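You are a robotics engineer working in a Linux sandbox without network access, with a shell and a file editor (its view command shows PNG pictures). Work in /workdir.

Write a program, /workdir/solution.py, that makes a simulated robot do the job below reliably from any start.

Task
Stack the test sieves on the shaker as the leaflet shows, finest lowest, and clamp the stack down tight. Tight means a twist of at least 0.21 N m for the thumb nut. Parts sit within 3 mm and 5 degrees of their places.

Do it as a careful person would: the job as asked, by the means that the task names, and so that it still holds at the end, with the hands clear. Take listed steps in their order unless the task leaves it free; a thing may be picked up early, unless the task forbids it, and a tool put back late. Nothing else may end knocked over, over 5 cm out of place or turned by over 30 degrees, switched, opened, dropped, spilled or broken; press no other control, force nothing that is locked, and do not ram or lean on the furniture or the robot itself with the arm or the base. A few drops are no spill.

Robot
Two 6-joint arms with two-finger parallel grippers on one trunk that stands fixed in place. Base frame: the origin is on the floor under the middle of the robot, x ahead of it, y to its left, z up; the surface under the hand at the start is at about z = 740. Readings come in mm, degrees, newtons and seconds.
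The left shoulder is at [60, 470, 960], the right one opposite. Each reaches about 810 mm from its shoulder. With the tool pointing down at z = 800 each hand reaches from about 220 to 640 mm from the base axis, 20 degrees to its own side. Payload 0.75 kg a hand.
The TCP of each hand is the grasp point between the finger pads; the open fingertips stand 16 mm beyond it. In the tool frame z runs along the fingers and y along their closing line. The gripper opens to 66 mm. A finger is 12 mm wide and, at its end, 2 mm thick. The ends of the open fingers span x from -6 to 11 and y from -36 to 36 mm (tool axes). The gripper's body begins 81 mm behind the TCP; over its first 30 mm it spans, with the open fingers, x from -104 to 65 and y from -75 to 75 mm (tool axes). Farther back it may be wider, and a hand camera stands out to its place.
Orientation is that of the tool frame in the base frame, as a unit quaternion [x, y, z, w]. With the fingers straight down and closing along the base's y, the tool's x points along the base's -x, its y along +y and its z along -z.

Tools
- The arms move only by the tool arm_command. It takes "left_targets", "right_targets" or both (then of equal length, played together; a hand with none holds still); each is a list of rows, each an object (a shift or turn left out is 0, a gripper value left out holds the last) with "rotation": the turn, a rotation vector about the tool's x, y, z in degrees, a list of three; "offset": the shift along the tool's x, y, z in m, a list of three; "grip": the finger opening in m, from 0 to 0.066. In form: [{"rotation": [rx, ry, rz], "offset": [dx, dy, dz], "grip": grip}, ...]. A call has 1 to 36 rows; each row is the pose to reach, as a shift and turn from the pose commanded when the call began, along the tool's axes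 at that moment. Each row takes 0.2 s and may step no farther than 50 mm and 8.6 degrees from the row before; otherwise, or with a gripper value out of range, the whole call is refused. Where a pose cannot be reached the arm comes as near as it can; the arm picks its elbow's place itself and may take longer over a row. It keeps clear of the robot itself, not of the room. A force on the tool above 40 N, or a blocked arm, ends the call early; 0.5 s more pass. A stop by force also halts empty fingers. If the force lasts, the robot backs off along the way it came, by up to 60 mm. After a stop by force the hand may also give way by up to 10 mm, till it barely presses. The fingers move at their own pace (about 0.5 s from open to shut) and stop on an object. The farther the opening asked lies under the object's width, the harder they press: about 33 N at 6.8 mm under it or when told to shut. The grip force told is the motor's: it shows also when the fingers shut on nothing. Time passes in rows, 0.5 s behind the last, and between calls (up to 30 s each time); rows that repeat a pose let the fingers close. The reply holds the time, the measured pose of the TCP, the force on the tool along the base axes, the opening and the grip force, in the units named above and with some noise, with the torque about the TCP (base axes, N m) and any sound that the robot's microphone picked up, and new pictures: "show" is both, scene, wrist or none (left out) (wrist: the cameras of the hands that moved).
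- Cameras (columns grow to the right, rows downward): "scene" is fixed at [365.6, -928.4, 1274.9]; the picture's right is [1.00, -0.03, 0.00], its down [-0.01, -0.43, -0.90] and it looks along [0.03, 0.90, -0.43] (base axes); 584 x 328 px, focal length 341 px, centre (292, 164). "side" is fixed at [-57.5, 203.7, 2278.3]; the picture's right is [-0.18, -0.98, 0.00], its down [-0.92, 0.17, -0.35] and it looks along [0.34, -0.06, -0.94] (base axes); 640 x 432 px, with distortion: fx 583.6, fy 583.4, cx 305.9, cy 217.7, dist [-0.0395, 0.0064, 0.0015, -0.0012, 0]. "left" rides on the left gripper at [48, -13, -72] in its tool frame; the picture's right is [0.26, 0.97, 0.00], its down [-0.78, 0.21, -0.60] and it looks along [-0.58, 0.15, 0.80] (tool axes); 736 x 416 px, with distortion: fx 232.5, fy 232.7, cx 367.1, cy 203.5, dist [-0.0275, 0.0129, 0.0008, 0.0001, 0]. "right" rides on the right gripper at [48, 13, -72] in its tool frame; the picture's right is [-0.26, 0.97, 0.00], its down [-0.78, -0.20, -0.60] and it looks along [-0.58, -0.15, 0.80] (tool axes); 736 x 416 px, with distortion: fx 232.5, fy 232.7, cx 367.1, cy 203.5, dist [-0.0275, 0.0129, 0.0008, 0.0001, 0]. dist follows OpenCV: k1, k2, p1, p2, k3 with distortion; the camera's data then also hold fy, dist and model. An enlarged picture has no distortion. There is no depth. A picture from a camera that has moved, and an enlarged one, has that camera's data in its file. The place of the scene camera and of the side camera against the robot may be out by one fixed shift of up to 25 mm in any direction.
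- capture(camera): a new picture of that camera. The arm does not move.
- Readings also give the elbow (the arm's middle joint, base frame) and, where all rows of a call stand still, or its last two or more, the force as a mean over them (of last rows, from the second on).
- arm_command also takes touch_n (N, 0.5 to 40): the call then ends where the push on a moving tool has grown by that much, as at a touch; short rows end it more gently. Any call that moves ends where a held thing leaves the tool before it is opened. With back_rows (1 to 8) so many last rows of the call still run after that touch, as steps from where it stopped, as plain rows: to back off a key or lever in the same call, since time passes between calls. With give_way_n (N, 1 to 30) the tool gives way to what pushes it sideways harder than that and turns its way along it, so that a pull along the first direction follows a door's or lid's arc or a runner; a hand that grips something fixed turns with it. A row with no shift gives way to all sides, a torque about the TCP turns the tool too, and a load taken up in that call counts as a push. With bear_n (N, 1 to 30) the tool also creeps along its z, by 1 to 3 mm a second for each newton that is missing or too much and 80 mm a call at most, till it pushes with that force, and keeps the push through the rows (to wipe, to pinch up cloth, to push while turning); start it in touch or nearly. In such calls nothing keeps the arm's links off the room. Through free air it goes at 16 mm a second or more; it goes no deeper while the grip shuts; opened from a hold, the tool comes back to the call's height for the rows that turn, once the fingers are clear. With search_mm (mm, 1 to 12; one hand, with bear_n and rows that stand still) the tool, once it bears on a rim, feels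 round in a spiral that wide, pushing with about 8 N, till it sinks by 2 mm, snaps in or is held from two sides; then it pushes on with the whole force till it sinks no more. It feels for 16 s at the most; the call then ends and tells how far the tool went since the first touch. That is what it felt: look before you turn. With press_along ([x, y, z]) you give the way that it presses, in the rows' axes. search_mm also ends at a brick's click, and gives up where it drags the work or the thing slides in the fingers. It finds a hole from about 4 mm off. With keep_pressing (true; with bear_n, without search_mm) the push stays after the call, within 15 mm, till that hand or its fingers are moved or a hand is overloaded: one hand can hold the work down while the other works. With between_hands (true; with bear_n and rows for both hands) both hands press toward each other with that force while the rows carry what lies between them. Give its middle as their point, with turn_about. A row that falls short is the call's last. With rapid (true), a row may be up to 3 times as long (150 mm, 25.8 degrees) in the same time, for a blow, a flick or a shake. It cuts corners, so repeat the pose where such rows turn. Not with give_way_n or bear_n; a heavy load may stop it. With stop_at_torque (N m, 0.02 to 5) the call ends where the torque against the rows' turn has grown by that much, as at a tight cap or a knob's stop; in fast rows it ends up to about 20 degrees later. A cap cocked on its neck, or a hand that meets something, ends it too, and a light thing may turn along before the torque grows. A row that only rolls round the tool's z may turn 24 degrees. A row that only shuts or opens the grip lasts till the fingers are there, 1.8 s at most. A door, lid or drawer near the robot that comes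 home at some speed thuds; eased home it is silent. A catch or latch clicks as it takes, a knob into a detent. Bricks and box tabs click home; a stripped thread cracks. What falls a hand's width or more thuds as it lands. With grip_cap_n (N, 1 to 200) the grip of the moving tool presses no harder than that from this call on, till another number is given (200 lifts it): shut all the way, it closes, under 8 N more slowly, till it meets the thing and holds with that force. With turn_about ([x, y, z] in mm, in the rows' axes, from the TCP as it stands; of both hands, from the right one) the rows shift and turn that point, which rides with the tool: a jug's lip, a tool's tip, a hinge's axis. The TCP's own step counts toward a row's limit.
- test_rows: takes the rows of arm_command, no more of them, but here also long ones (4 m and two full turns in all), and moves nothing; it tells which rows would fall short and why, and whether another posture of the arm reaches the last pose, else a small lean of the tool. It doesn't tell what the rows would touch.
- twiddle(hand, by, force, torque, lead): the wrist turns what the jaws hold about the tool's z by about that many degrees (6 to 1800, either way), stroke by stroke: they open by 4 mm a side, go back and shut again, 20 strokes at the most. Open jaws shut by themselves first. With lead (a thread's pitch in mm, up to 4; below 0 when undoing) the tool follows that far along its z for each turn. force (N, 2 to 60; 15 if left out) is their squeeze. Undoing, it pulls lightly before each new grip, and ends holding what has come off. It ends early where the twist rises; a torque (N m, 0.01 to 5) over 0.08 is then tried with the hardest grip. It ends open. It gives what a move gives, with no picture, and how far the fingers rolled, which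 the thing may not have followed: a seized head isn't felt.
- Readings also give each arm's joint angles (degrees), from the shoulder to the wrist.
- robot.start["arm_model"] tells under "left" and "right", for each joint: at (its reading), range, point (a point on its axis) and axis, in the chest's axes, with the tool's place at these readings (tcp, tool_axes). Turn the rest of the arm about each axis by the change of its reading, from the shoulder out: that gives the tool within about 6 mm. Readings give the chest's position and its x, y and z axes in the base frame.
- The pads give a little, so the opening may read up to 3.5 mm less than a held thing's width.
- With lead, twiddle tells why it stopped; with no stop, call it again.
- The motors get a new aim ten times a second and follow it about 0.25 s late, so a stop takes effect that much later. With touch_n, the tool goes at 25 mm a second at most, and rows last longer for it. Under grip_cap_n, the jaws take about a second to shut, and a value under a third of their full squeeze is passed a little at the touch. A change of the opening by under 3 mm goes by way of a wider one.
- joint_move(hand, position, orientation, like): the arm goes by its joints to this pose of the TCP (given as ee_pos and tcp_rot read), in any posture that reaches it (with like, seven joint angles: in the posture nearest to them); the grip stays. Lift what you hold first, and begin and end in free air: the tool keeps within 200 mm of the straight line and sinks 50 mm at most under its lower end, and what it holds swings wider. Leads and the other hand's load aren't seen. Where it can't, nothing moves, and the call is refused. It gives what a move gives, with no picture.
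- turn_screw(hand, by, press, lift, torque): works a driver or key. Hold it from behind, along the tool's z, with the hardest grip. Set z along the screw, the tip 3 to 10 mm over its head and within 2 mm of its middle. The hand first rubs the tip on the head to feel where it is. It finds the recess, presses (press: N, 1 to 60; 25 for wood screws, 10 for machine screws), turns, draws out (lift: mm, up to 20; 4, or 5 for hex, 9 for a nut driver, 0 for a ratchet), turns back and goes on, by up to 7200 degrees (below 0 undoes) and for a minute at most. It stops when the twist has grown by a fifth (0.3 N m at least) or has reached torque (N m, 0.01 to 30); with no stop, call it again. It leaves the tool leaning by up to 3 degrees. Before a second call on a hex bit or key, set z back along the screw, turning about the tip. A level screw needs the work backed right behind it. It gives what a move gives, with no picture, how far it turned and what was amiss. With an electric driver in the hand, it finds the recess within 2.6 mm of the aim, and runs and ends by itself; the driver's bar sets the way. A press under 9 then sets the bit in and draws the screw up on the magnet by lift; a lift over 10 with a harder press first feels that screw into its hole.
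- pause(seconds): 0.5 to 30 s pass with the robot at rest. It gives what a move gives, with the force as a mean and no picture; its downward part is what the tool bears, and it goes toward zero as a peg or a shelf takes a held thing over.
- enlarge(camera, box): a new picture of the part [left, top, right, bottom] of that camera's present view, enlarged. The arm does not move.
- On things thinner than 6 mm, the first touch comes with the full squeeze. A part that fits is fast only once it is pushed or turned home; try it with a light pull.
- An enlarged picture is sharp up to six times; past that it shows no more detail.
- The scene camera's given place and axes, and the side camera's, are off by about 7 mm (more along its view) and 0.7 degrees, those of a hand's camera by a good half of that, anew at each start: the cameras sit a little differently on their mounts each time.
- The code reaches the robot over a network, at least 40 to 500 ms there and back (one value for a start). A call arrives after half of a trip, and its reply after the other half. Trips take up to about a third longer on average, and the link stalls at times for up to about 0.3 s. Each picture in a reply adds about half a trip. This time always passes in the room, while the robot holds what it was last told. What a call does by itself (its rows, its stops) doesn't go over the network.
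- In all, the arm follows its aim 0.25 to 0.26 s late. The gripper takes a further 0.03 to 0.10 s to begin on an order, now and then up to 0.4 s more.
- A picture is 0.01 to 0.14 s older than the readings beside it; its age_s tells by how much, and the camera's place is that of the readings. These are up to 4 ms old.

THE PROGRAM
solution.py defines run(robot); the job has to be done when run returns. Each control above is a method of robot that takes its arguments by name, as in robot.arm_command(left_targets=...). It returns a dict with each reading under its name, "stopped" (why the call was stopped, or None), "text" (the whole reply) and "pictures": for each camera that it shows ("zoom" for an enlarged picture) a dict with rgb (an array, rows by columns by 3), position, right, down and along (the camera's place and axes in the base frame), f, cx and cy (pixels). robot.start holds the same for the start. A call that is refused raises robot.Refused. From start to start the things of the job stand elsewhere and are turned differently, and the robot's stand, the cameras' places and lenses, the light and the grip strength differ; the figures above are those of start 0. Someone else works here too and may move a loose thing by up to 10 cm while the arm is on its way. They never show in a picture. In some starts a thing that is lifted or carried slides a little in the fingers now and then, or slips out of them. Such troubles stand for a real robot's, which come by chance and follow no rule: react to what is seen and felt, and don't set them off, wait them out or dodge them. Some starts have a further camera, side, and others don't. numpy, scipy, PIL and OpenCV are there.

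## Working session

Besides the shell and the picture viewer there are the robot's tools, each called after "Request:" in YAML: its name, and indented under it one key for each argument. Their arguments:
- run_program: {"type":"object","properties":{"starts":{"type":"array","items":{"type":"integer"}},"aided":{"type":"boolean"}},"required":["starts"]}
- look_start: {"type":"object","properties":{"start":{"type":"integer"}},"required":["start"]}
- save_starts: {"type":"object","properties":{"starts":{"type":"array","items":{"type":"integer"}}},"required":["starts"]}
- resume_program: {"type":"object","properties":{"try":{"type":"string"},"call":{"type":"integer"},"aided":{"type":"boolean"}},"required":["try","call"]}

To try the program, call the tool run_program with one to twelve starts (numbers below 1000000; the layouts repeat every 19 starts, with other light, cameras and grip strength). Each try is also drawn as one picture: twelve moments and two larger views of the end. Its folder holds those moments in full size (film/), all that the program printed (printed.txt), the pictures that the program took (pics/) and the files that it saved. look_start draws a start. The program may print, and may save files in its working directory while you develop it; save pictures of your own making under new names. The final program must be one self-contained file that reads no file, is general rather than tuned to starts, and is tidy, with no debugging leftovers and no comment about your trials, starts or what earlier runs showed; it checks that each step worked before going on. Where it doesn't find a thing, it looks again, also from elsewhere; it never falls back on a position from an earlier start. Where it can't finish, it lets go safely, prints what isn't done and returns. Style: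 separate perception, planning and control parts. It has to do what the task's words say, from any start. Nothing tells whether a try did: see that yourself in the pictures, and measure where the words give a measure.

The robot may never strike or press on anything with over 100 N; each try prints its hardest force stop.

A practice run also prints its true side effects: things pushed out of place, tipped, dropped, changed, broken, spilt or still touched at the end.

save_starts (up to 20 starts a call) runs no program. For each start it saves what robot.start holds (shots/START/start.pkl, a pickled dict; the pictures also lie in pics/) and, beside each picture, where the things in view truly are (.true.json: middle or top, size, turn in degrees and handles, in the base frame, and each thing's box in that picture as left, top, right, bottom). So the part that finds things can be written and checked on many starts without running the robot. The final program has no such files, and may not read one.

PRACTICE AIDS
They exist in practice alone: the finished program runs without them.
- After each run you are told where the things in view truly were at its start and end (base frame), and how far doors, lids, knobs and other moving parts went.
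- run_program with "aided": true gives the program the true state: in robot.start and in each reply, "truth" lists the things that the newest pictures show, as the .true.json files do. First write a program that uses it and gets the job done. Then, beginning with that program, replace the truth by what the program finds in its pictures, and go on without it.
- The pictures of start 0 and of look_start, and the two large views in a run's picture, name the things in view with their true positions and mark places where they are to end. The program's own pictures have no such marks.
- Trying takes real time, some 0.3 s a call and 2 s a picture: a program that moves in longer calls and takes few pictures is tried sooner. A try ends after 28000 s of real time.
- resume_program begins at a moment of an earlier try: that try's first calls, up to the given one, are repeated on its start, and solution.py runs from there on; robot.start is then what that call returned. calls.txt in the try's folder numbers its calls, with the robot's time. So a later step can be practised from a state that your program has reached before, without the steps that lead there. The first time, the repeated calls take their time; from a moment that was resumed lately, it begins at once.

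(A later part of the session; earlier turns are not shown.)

```bash
cd /workdir && ls src dev runs | head -100 && wc -l src/*.py && cat src/a_base.py src/b_models.py src/c_belief.py
```

```text
dev:
base.py
build.py
e1.py
e2.py
e3.py
e4.py
ed.py
kin0.py
l1.py
lib.py
mock.py
n1.py
n2.py
n3.py
n4.py
off.py
ov.py
r1.py
r2.py
r3.py
r4.py
snap.py
spy.py
t_drop.py
t_fetch.py
t_hang.py
t_rake.py
t_rake2.py
x1.py
x2.py
x3.py
x4.py
x5.py

runs:
002_start0
003_start0
004_start0
005_start0
005_start16
006_start0
007_start0
008_start19
008_start20
008_start21
008_start22
008_start23
008_start24
008_start25
008_start26
008_start27
008_start28
009_start0
010_start0
011_start0
012_start0
013_start1
013_start2
013_start3
014_start6
015_start1
016_start1
017_start1
018_start1
019_start8
020_start29
020_start30
020_start31
020_start32
020_start33
020_start34
021_start2
021_start8
022_start8
023_start2
024_start2
025_start2
026_start2
027_start2
028_start1
028_start10
028_start13
028_start15
028_start16
028_start18
028_start3
028_start4
028_start5
028_start7
028_start8
028_start9
029_start15
030_start3
031_start3
032_start1
033_start1
033_start15
033_start16
033_start18
   128 src/a_base.py
   283 src/b_models.py
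   148 src/c_belief.py
   159 src/d_vision.py
   307 src/e_scene.py
   456 src/f_plan.py
   215 src/g_control.py
   598 src/h_job.py
  2294 total
"""Stacks the test sieves on the shaker and clamps the stack down.

Parts: geometry, models, perception, planning, control and the job itself.
Lengths are in mm, angles in radians, poses are 4 x 4 matrices. A part's frame
lies in the middle of its top face, with z up.
"""
import itertools
import math
from contextlib import contextmanager, suppress

import cv2
import numpy as np
from numpy.linalg import inv, norm
from scipy.ndimage import gaussian_filter1d, maximum_filter
from scipy.optimize import minimize
from scipy.spatial.distance import cdist
from scipy.spatial.transform import Rotation

DEG = math.pi / 180
TABLE_Z = 740.0
HANDS = ("left", "right")
OTHER = {"left": "right", "right": "left"}


class Trouble(Exception):
    """A step did not work out and may be tried again."""


class Stopped(Trouble):
    """The robot ended a move early."""


# ---------------------------------------------------------------- geometry

def shift(x=0.0, y=0.0, z=0.0):
    pose = np.eye(4)
    pose[:3, 3] = x, y, z
    return pose


def turn_y(angle):
    c, s = math.cos(angle), math.sin(angle)
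    return np.array([[c, 0, s, 0], [0, 1, 0, 0], [-s, 0, c, 0], [0, 0, 0, 1.0]])


def turn_z(angle):
    c, s = math.cos(angle), math.sin(angle)
    return np.array([[c, -s, 0, 0], [s, c, 0, 0], [0, 0, 1, 0], [0, 0, 0, 1.0]])


def to_pose(step):
    """The pose given by a shift and a rotation vector."""
    pose = shift(*step[:3])
    pose[:3, :3] = cv2.Rodrigues(np.array(step[3:], float))[0]
    return pose


def to_step(pose):
    return np.r_[pose[:3, 3], Rotation.from_matrix(pose[:3, :3]).as_rotvec()]


def carry(pose, points):
    return points @ pose[:3, :3].T + pose[:3, 3]


def adjoint(pose):
    """Takes a small motion in the axes of pose to the axes that pose is given in."""
    out = np.zeros((6, 6))
    out[:3, :3] = out[3:, 3:] = pose[:3, :3]
    out[:3, 3:] = np.cross(pose[:3, 3], pose[:3, :3].T).T
    return out


def blend(a, b, share):
    return a @ to_pose(share * to_step(inv(a) @ b))


def wrap(angle, period=2 * math.pi):
    return (angle + period / 2) % period - period / 2


def heading(pose):
    return math.atan2(pose[1, 0], pose[0, 0])


def tilt(pose):
    return math.acos(np.clip(pose[2, 2], -1, 1))


def toward(angle):
    return np.array([math.cos(angle), math.sin(angle), 0])


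def upright(x, y, z, yaw=0.0):
    return shift(x, y, z) @ turn_z(yaw)


def tool_down(yaw, lean=0.0):
    """Fingers down. The camera is on the side opposite to yaw; lean lowers that side."""
    return turn_z(yaw) @ turn_y(math.pi - lean)


# Convex solids are arrays of planes: outward normal and offset.

def block(low, high):
    return np.r_[np.c_[np.eye(3), -np.array(high, float)], np.c_[-np.eye(3), low]]


def prism(radius, low, high, y=0.0, sides=20):
    a = np.arange(sides) * 2 * math.pi / sides
    walls = np.c_[np.cos(a), np.sin(a), 0 * a, -radius * math.cos(math.pi / sides) - y * np.sin(a)]
    return np.r_[walls, [[0, 0, 1, -high], [0, 0, -1, low]]]


def distance_to(solid, points):
    return (points @ solid[:, :3].T + solid[:, 3]).max(1)


def hidden_by(solid, points, eye, margin):
    """Which points the solid, grown by margin, hides from the eye."""
    a = points @ solid[:, :3].T + solid[:, 3] - margin
    b = solid[:, :3] @ eye + solid[:, 3] - margin
    t = a / np.where(abs(a - b) < 1e-9, 1e-9, a - b)
    enter = np.where(a > 0, np.where(b > 0, 2, t), 0).max(1)
    leave = np.where((a <= 0) & (b > 0), t, 1).min(1)
    return enter < leave


# ------------------------------------------------------------------ models
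# An edge is an array of rows: a point and the edge's direction there. A part's shape gives its
# edges, its solids and the points that it can rest on (hull), the angle after which it looks the
# same (period, 0 if round), how far a fit of it is trusted (doubt), how it is gripped, how deep it
# sinks into its seat (entry), and how far beyond the seat it is pushed to get how near (pushes).

def circle(radius, z, count, x=0.0, y=0.0):
    a = (np.arange(count) + 0.5) * 2 * math.pi / count
    c, s = np.cos(a), np.sin(a)
    return np.c_[x + radius * c, y + radius * s, z + 0 * a, -s, c, 0 * a]


def line(a, b, count):
    a, b = np.array(a, float), np.array(b, float)
    share = (np.arange(count)[:, None] + 0.5) / count
    return np.c_[a + share * (b - a), np.tile((b - a) / norm(b - a), (count, 1))]


def outline(half_x, half_y, z, spacing):
    corners = [(half_x, half_y, z), (-half_x, half_y, z), (-half_x, -half_y, z), (half_x, -half_y, z)]
    return np.vstack([line(corners[i - 1], corners[i], max(3, int(math.dist(corners[i - 1], corners[i]) / spacing)))
                      for i in range(4)])


def facing(edge, eye):
    """The part of an anticlockwise edge whose wall faces the eye."""
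    sight = eye - edge[:, :3]
    return edge[sight[:, 0] * edge[:, 4] - sight[:, 1] * edge[:, 3] > 0.05 * norm(sight, axis=1)]


def seen_into(edge, eye, radius):
    """The part of a sunken edge that shows through the round opening at z = 0."""
    share = -edge[:, 2:3] / (eye[2] - edge[:, 2:3])
    return edge[norm(edge[:, :2] + share * (eye[:2] - edge[:, :2]), axis=1) < radius]


def not_behind(solids, edge, eye):
    for solid in solids:
        edge = edge[~hidden_by(solid, edge[:, :3], eye, -0.5)]
    return edge


def flanks(radius, low, high, count, eye, y=0.0):
    """The two outlines of an upright cylinder."""
    reach = math.hypot(eye[0], eye[1] - y)
    if reach < radius + 0.25 * abs(eye[2] - high):
        return np.zeros((0, 6))
    a = math.atan2(eye[1] - y, eye[0]) + np.array([-1, 1]) * math.acos(radius / reach)
    return np.vstack([line((u, v, low), (u, v, high), count)
                      for u, v in zip(radius * np.cos(a), y + radius * np.sin(a))])


def chamfered(radius, size, count, eye, outward=1):
    """The top edge of a wall, outside (1) or inside (-1), where its chamfer shows."""
    low, high = circle(radius, -size, count), circle(radius - outward * size, 0, count)
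    normal = np.c_[outward * low[:, :2] / radius, np.ones(count)]
    return np.where((((eye - low[:, :3]) * normal).sum(1) > 0)[:, None], low, high)


class Sieve:
    radius, bore, pitch, height = 38.5, 36.0, 18.0, 24.0
    floor, chamfer, label = (32.8, -16.0), 0.45, 22 * DEG
    period, doubt = 0.0, 0.15
    solids = [prism(radius, -pitch, 0)]
    stencil = np.r_[circle(radius, 0, 120), circle(bore, 0, 120)]
    hull = np.r_[circle(35.5, -height, 40), circle(radius, -pitch, 40), circle(radius, -9, 30), circle(radius, 0, 30),
                 circle(22, floor[1], 16), circle(9, floor[1], 6)][:, :3]
    pinch, width, opening, entry = (37.25, 0, -6.0), 2.5, 20.0, 6.0
    settling, pushes = (1, 1, 2, 2.5, 2.5, 1), ((1, 1.6), (1.5, 2.6))
    twists, leans = (-math.pi / 2, math.pi / 2), (0, 7, 14, 21, 28, 35, 42, 48, -10, -20, -35, -45)

    def edges(self, eye):
        return np.vstack([chamfered(self.radius, self.chamfer, 64, eye), chamfered(self.bore, self.chamfer, 64, eye, -1),
                          seen_into(circle(*self.floor, 40), eye, self.bore - 0.7),
                          facing(circle(self.radius, -self.pitch, 48), eye),
                          flanks(self.radius, -self.pitch + 2, -2, 4, eye)])


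class Pan(Sieve):
    floor, chamfer = (36.0, -14.5), 0.3


class Cover:
    radius, knob, pitch, height = 38.5, 12.0, 21.0, 27.0
    disc = -18.0
    period, doubt = 0.0, 0.2
    solids = [prism(radius, -pitch, disc), prism(knob, disc, 0)]
    stencil = np.r_[circle(radius, disc, 240)]
    hull = np.r_[circle(35.5, -height, 40), circle(radius, disc, 40), circle(22, -height, 16), circle(9, -height, 6)][:, :3]
    pinch, width, opening, entry = (0, 0, -8.0), 24.0, 44.0, 6.0
    settling, pushes = Sieve.settling, Sieve.pushes
    twists, leans = (0,), (0, 8, 16, 24, 30, 36, 42)

    def edges(self, eye):
        return np.vstack([not_behind(self.solids[1:], circle(self.radius, self.disc, 72), eye), circle(self.knob, 0, 36),
                          facing(circle(self.radius, -self.pitch, 48), eye),
                          facing(circle(self.knob, self.disc, 24), eye),
                          flanks(self.knob, self.disc + 1, -1, 7, eye)])


class Yoke:
    radius, half_width, height, pitch, span, hole = 95.0, 12.0, 14.0, 14.0, 78.0, 4.9
    period, doubt = math.pi, 0.2
    solids = [block((-radius, -half_width, -height), (radius, half_width, 0))]
    stencil = np.r_[outline(radius, half_width, 0, 3), outline(radius, half_width, 0, 0.7)[:34],
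                    -outline(radius, half_width, 0, 0.7)[:34]]
    hull = outline(radius, half_width, -height, 6)[:, :3]
    pinch, width, opening, entry = (0, 0, -5.5), 24.0, 44.0, 26.0
    settling, pushes = Sieve.settling, ((-3, 6.5), (-3, 8))
    twists, leans = (0,), (0, 8, 16, 24, 30, 35, -24, -32, -40, -46)

    def edges(self, eye):
        near, far = (0, -self.height) if eye[2] > -self.height / 2 else (-self.height, 0)
        return np.vstack([outline(self.radius, self.half_width, near, 3.5),
                          facing(outline(self.radius, self.half_width, far, 6), eye),
                          circle(self.hole, near, 16, self.span), circle(self.hole, near, 16, -self.span)])


class Nut:
    radius, height, wheel, hole, lead = 16.0, 18.0, 12.0, 4.3, 1.25
    period, doubt = 0.0, 0.2
    solids = [prism(radius, -wheel, 0), prism(8.5, -height, -wheel)]
    stencil = np.r_[circle(radius - 0.5, 0, 60), circle(hole, 0, 16)]
    hull = np.r_[circle(8, -height, 10), circle(radius, -wheel, 20), circle(radius, 0, 20)][:, :3]
    pinch, width, opening, entry = (0, 0, -6.0), 32.0, 50.0, 4.5
    settling, pushes = (0.5, 0.5, 1.5, 3, 3, 1), Sieve.pushes
    twists, leans = (0,), (0, 8, 16, 24, 30, 36, 42, 47, -24, -32, -40)

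    def edges(self, eye):
        return np.vstack([chamfered(self.radius, 1.05, 48, eye), circle(self.hole, 0, 24),
                          facing(circle(self.radius, -self.wheel, 36), eye),
                          flanks(self.radius + 0.25, 1 - self.wheel, -2, 6, eye)])


class Shaker:
    """Its frame lies in the middle of the deck."""
    radius, height, deck = 110.0, 45.5, (49.5, 94.6)
    ring, span, post, shoulder, stud, tip = 6.5, 78.0, 7.5, 172.0, 4.0, 198.0
    period, doubt = math.pi, 0.25
    solids = [block((-72, -107, -height), (72, 107, -2)),
              prism(post, 0, shoulder, span, 10), prism(post, 0, shoulder, -span, 10),
              prism(stud, shoulder, tip, span, 10), prism(stud, shoulder, tip, -span, 10),
              block((-12, -135, -height), (12, 135, -37))]
    stencil = np.r_[outline(*deck, 0, 3), circle(36, ring, 60), circle(40, ring, 60)]

    def edges(self, eye):
        flat = np.r_[outline(*self.deck, 0, 7), circle(36, self.ring, 32), circle(40, self.ring, 32)]
        found = [not_behind(self.solids[1:], flat, eye)]
        for y in (-self.span, self.span):
            found += [flanks(self.post, 6, self.shoulder - 2, 22, eye, y), circle(self.post - 0.2, self.shoulder, 14, 0, y),
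                      flanks(self.stud - 0.3, self.shoulder + 4, self.tip - 2, 6, eye, y)]
        return np.vstack(found)


class Stud:
    """The threaded end of one of the shaker's posts, in the shaker's frame."""
    radius, period, doubt = 40.0, math.pi, 0.15

    def __init__(self, y):
        self.y = y

    def edges(self, eye):
        return flanks(Shaker.stud - 0.3, Shaker.shoulder + 2, Shaker.tip - 1.5, 36, eye, self.y)


class Fingers:
    """The two fingers in the tool frame."""
    tip, near, far, thickness = 14.0, 8.2, -1.7, 2.09
    pinch = shift((near + far) / 2, 0, tip - 5)
    radius, period, doubt = 33.0, 2 * math.pi, 0.1

    def __init__(self, opening):
        self.half = opening / 2 - 0.08
        self.solids = []
        for side in (-1, 1):
            planes = np.array([[0, 0, 1, -self.tip], [0, 0, -1, -81], [0, -side, 0, self.half],
                               [0, side, 0.47, -self.half - self.thickness - 0.47 * self.tip],
                               [1, 0, 0.23, -self.near - 0.23 * self.tip], [-1, 0, 0.38, self.far - 0.38 * self.tip]])
            self.solids.append(planes / norm(planes[:, :3], axis=1)[:, None])

    def edges(self, eye):
        found = []
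        for side in (-1, 1):
            near, far = np.array([[self.near, side * self.half, self.tip], [self.far, side * self.half, self.tip]])
            ridge = near + (0, side * self.thickness, 0)
            outer, inner = np.array([[0.203, side * 0.442, -1], [-0.351, side * 0.099, -1]])
            found += [line(near - (1, 0, 0), far + (1, 0, 0), 8), line(ridge + 1.5 * outer, ridge + 38 * outer, 20),
                      line(far + 1.5 * inner, far + 42 * inner, 20)]
        return np.vstack(found)


class Hook:
    """A wide, shallow grip on a far ring: one finger goes into it, and draws it to the other.

    Its frame lies at that finger, aside from the ring's middle.
    """
    aside, swerve = 24.0, 20
    pinch, opening = (34.0, 0, -1.5), 66.0
    twists, leans = Sieve.twists, range(-48, 49, 8)


class Rake:
    """The yoke, gripped near one end and swung down between the fingers, so that it lengthens them."""
    pinch, opening, light_grip = (-66.0, 0, -6.5), Yoke.opening, 4
    twists, leans = (0,), (-16, -8, 0, 8, 16, 24, 32)
    tip, slack = np.array([Yoke.radius, 0, -Yoke.height]), 10.0
    raised, raised_lean = 60 * DEG, 33 * DEG

    @classmethod
    def stood(cls, pose, angle):
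        """The yoke's pose when it is raised about its tip by this angle."""
        return pose @ shift(*cls.tip) @ turn_y(angle) @ shift(*-cls.tip)

    @classmethod
    def arc(cls, tool, pose, angle, lean):
        """The tool's poses while it raises the yoke from pose by this angle, and itself leans by so much more."""
        pinch = (inv(pose) @ tool @ Fingers.pinch)[:3, 3]
        return [shift(*carry(cls.stood(pose, share * angle), pinch) - carry(pose, pinch))
                @ tool @ Fingers.pinch @ turn_y(-share * lean) @ inv(Fingers.pinch) for share in np.linspace(0, 1, 13)]

    @classmethod
    def behind(cls, part, course, pitch, skew):
        """The yoke's pose for drawing a round part along course: its tip is just off the table, its underside faces the part."""
        pose = turn_z(course + math.pi) @ turn_y(pitch) @ turn_z(skew)
        brim = part.pose[:3, 3] - part.shape.radius * toward(course) + (0, 0, part.shape.stencil[0, 2])
        rise = TABLE_Z + 3 + Yoke.half_width * abs(pose[2, 1])
        face = cls.tip + ((brim[2] - rise) / pose[2, 0], 0, 0)
        return shift(*brim - cls.slack * toward(course) - carry(pose, face)) @ pose


class Chain:
    """Kinematics of one arm: waist, shoulder, elbow, forearm roll, wrist pitch and hand roll."""
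    LOW = np.array([-120, -80, 12, -120, 8, -171]) * DEG
    HIGH = np.array([120, 81, 150, 120, 124, 171]) * DEG
    SIGN = np.array([-1, 1, 1, -1, 1, -1])

    def __init__(self, model, chest):
        points = np.array(model["point"])
        self.shoulder = points[1] + chest
        self.upper, self.fore = math.dist(points[1], points[3]), math.dist(points[3], points[5])
        self.hand = math.dist(points[5], model["tcp"])

    def frames(self, q):
        """The frame behind each joint, and the tool's."""
        out = [shift(*self.shoulder) @ turn_z(-q[0])]
        for link in (turn_y(q[1]), shift(z=self.upper) @ turn_y(q[2]), shift(z=self.fore) @ turn_z(-q[3]),
                     turn_y(q[4]), turn_z(-q[5]), shift(z=self.hand)):
            out.append(out[-1] @ link)
        return np.array(out)

    def tool(self, q):
        return self.frames(q)[-1]

    def bones(self, q):
        """Points along the forearm and the hand."""
        elbow, wrist, tool = self.frames(q)[[2, 3, 6], :3, 3]
        return np.r_[np.linspace(elbow, wrist, 7), np.linspace(wrist, tool, 5)[1:]]

    def twists(self, frames):
        """How each joint moves the tool, one column a joint."""
        axes = frames[range(6), :3, [2, 1, 1, 2, 1, 2]] * self.SIGN[:, None]
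        return np.c_[np.cross(frames[:6, :3, 3], axes), axes].T

    def joints(self, pose):
        """The elbow-up posture for a pose; out of reach, the arm is stretched toward it."""
        x, y, z = pose[:3, 3] - self.hand * pose[:3, 2] - self.shoulder
        cosine = (x * x + y * y + z * z - self.upper ** 2 - self.fore ** 2) / (2 * self.upper * self.fore)
        elbow = math.acos(max(-1, min(1, cosine)))
        waist = -math.atan2(y, x)
        shoulder = math.atan2(math.hypot(x, y), z) - math.atan2(self.fore * math.sin(elbow),
                                                                self.upper + self.fore * math.cos(elbow))
        r = (turn_z(-waist) @ turn_y(shoulder + elbow))[:3, :3].T @ pose[:3, :3]
        return np.array([waist, shoulder, elbow, -math.atan2(r[1, 2], r[0, 2]),
                         math.acos(max(-1, min(1, r[2, 2]))), -math.atan2(r[2, 1], -r[2, 0])])

    def too_far(self, pose):
        return norm(pose[:3, 3] - self.hand * pose[:3, 2] - self.shoulder) > self.upper + self.fore + 20

    def room(self, q, stretch=0.0):
        """The angle left to the nearest limit, if the shoulder went farther down by stretch."""
        return min((q - self.LOW).min(), (self.HIGH + (0, stretch, 0, 0, 0, 0) - q).min())


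# -------------------------------------------------------------- perception

class Body:
    """A thing on the table (holder None, pose in the base frame) or in a hand (pose in its tool frame).

    A part that left the hand by mishap may lie anyhow: fell is the pose that it fell from, and
    sightings are the places where it has seemed to lie since.
    """

    def __init__(self, name, shape, slot):
        self.name, self.shape, self.slot = name, shape, slot
        self.pose = self.holder = self.fell = None
        self.placed = self.label_known = False
        self.quality, self.sightings = 0.0, []

    def lose(self, fell):
        self.pose = self.holder = None
        self.fell = fell


class Belief:
    """One Kalman filter over the poses of all things and the errors of both arms.

    An arm's true pose differs from its readings by an offset, a scale and a sag of the joints, by
    the place of its base, and by a drift that is only the same at nearby poses.
    """
    OFFSET, SCALE, SAG, BASE, DRIFT, MOUNT = (slice(6 * i, 6 * i + 6) for i in range(6))
    SPREAD = np.r_[np.array([1.5, 1.5, 1.5, 3, 3, 3]) * DEG, [0.008] * 6, np.array([0, 1, 1, 1, 1, 0]) * 0.4 * DEG / 300,
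                   [6, 6, 6], [0.5 * DEG] * 3, [0.8] * 3, [0.22 * DEG] * 3, [3, 3, 5], [0.6 * DEG] * 3]
    MID_POSTURE = np.array([0, 40, 70, 0, 70, 0]) * DEG

    def __init__(self, chains, mounts, shapes):
        self.chains, self.mounts = chains, mounts
        size = len(self.SPREAD)
        self.slots = {hand: np.arange(size) + size * i for i, hand in enumerate(HANDS)}
        self.errors = {hand: np.zeros(size) for hand in HANDS}
        self.postures, self.openings = {}, {}
        self.bodies = {name: Body(name, shape, np.arange(6) + 2 * size + 6 * i)
                       for i, (name, shape) in enumerate(shapes.items())}
        self.cov = np.diag(np.r_[self.SPREAD, self.SPREAD, np.zeros(6 * len(shapes))] ** 2)

    def known(self):
        return [body for body in self.bodies.values() if body.pose is not None]

    def _tool(self, hand, q):
        chain, error = self.chains[hand], self.errors[hand]
        frames = chain.frames(q)
        twists = chain.twists(frames)
        lever = twists[2] + np.cross(twists[3:].T, carry(frames[-1], np.array([0, 0, -110.0])))[:, 2]
        away = q - self.MID_POSTURE
        about = shift(*chain.shoulder)
        pose = (about @ to_pose(error[self.BASE]) @ inv(about)
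                @ chain.tool(q + error[self.OFFSET] + error[self.SCALE] * away + error[self.SAG] * lever))
        return pose @ to_pose(error[self.DRIFT]), np.c_[twists, twists * away, twists * lever,
                                                        adjoint(about), adjoint(pose), np.zeros((6, 6))]

    def tool(self, hand, q=None):
        """Where the tool truly is, now or in the posture q."""
        return self._tool(hand, self.postures[hand] if q is None else q)[0]

    def mount(self, hand):
        return self.mounts[hand] @ to_pose(self.errors[hand][self.MOUNT])

    def camera(self, hand):
        return self.tool(hand) @ self.mount(hand)

    def place(self, body):
        return body.pose if body.holder is None else self.tool(body.holder) @ body.pose

    def posture_for(self, hand, goal, rounds=4):
        """The posture to be read when the tool truly is at goal."""
        chain, read = self.chains[hand], goal
        for _ in range(rounds):
            q = chain.joints(read)
            read = chain.tool(q) @ inv(self.tool(hand, q)) @ goal
        return chain.joints(read)

    def moved(self, hand, q):
        if hand in self.postures:
            step = to_step(inv(self.chains[hand].tool(self.postures[hand])) @ self.chains[hand].tool(q))
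            keep = math.exp(-norm(step[:3]) / 200 - norm(step[3:]) / (45 * DEG))
            rows = self.slots[hand][self.DRIFT]
            self.errors[hand][self.DRIFT] *= keep
            self.cov[rows] *= keep
            self.cov[:, rows] *= keep
            self.cov[rows, rows] += (1 - keep ** 2) * self.SPREAD[self.DRIFT] ** 2
        self.postures[hand] = q

    def assume(self, body, pose, spread, holder=None):
        """Forgets what was known of a body's pose.

        The spread, in mm and degrees along its axes, is relative to the holder or else to the shaker.
        """
        body.pose, body.holder = pose, holder
        self.cov[body.slot] = self.cov[:, body.slot] = 0
        shaker = self.bodies["shaker"]
        if holder is None and body is not shaker:
            follow = adjoint(inv(pose) @ shaker.pose)
            self.cov[body.slot] = follow @ self.cov[shaker.slot]
            self.cov[:, body.slot] = self.cov[:, shaker.slot] @ follow.T
        self.loosen(body, spread)

    def loosen(self, body, spread, about=None):
        """Lets a body move by this spread, along its own axes or those of the frame about."""
        motion = np.eye(6) if about is None else adjoint(inv(body.pose) @ about)
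        motion = motion * spread * [1, 1, 1, DEG, DEG, DEG]
        self.cov[np.ix_(body.slot, body.slot)] += motion @ motion.T

    def respin(self, body, angle):
        """Turns the frame of a round body about its axis."""
        body.pose = body.pose @ turn_z(angle)
        change = adjoint(turn_z(-angle))
        self.cov[body.slot] = change @ self.cov[body.slot]
        self.cov[:, body.slot] = self.cov[:, body.slot] @ change.T

    def sight(self, hand, body):
        """A body's pose in a hand's camera, and how it depends on the state."""
        tool, by_arm = self._tool(hand, self.postures[hand])
        camera, place = tool @ self.mount(hand), self.place(body)
        motion = np.zeros((6, len(self.cov)))
        motion[:, self.slots[hand]] -= by_arm
        motion[:, self.slots[hand][self.MOUNT]] -= adjoint(camera)
        if body.holder:
            motion[:, self.slots[body.holder]] += self._tool(body.holder, self.postures[body.holder])[1]
        if body.slot is not None:
            motion[:, body.slot] += adjoint(place)
        return inv(camera) @ place, adjoint(inv(place)) @ motion

    def absorb(self, hand, body, match):
        """Updates the state with a match of the body's edges in that hand's picture."""
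        by_size = np.r_[(inv(match.pose)[:3, 3] - match.middle) / match.shape.radius, 0, 0, 0]
        doubt = match.shape.doubt * np.c_[adjoint(shift(*match.middle)) * [1, 1, 1, DEG, DEG, DEG], by_size]
        soften = inv(4 * np.eye(6) + match.information @ doubt @ doubt.T)
        information, pull = soften @ match.information, soften @ match.pull
        total = np.zeros(len(self.cov))
        for _ in range(3):
            pose, motion = self.sight(hand, body)
            gain = self.cov @ motion.T @ inv(np.eye(6) + information @ motion @ self.cov @ motion.T)
            change = gain @ (pull - information @ (to_step(inv(match.pose) @ pose) - motion @ total)) - total
            total += change
            for side in HANDS:
                self.errors[side] += change[self.slots[side]]
            for other in self.known():
                other.pose = other.pose @ to_pose(change[other.slot])
        self.cov -= gain @ information @ motion @ self.cov
        self.cov = (self.cov + self.cov.T) / 2
```

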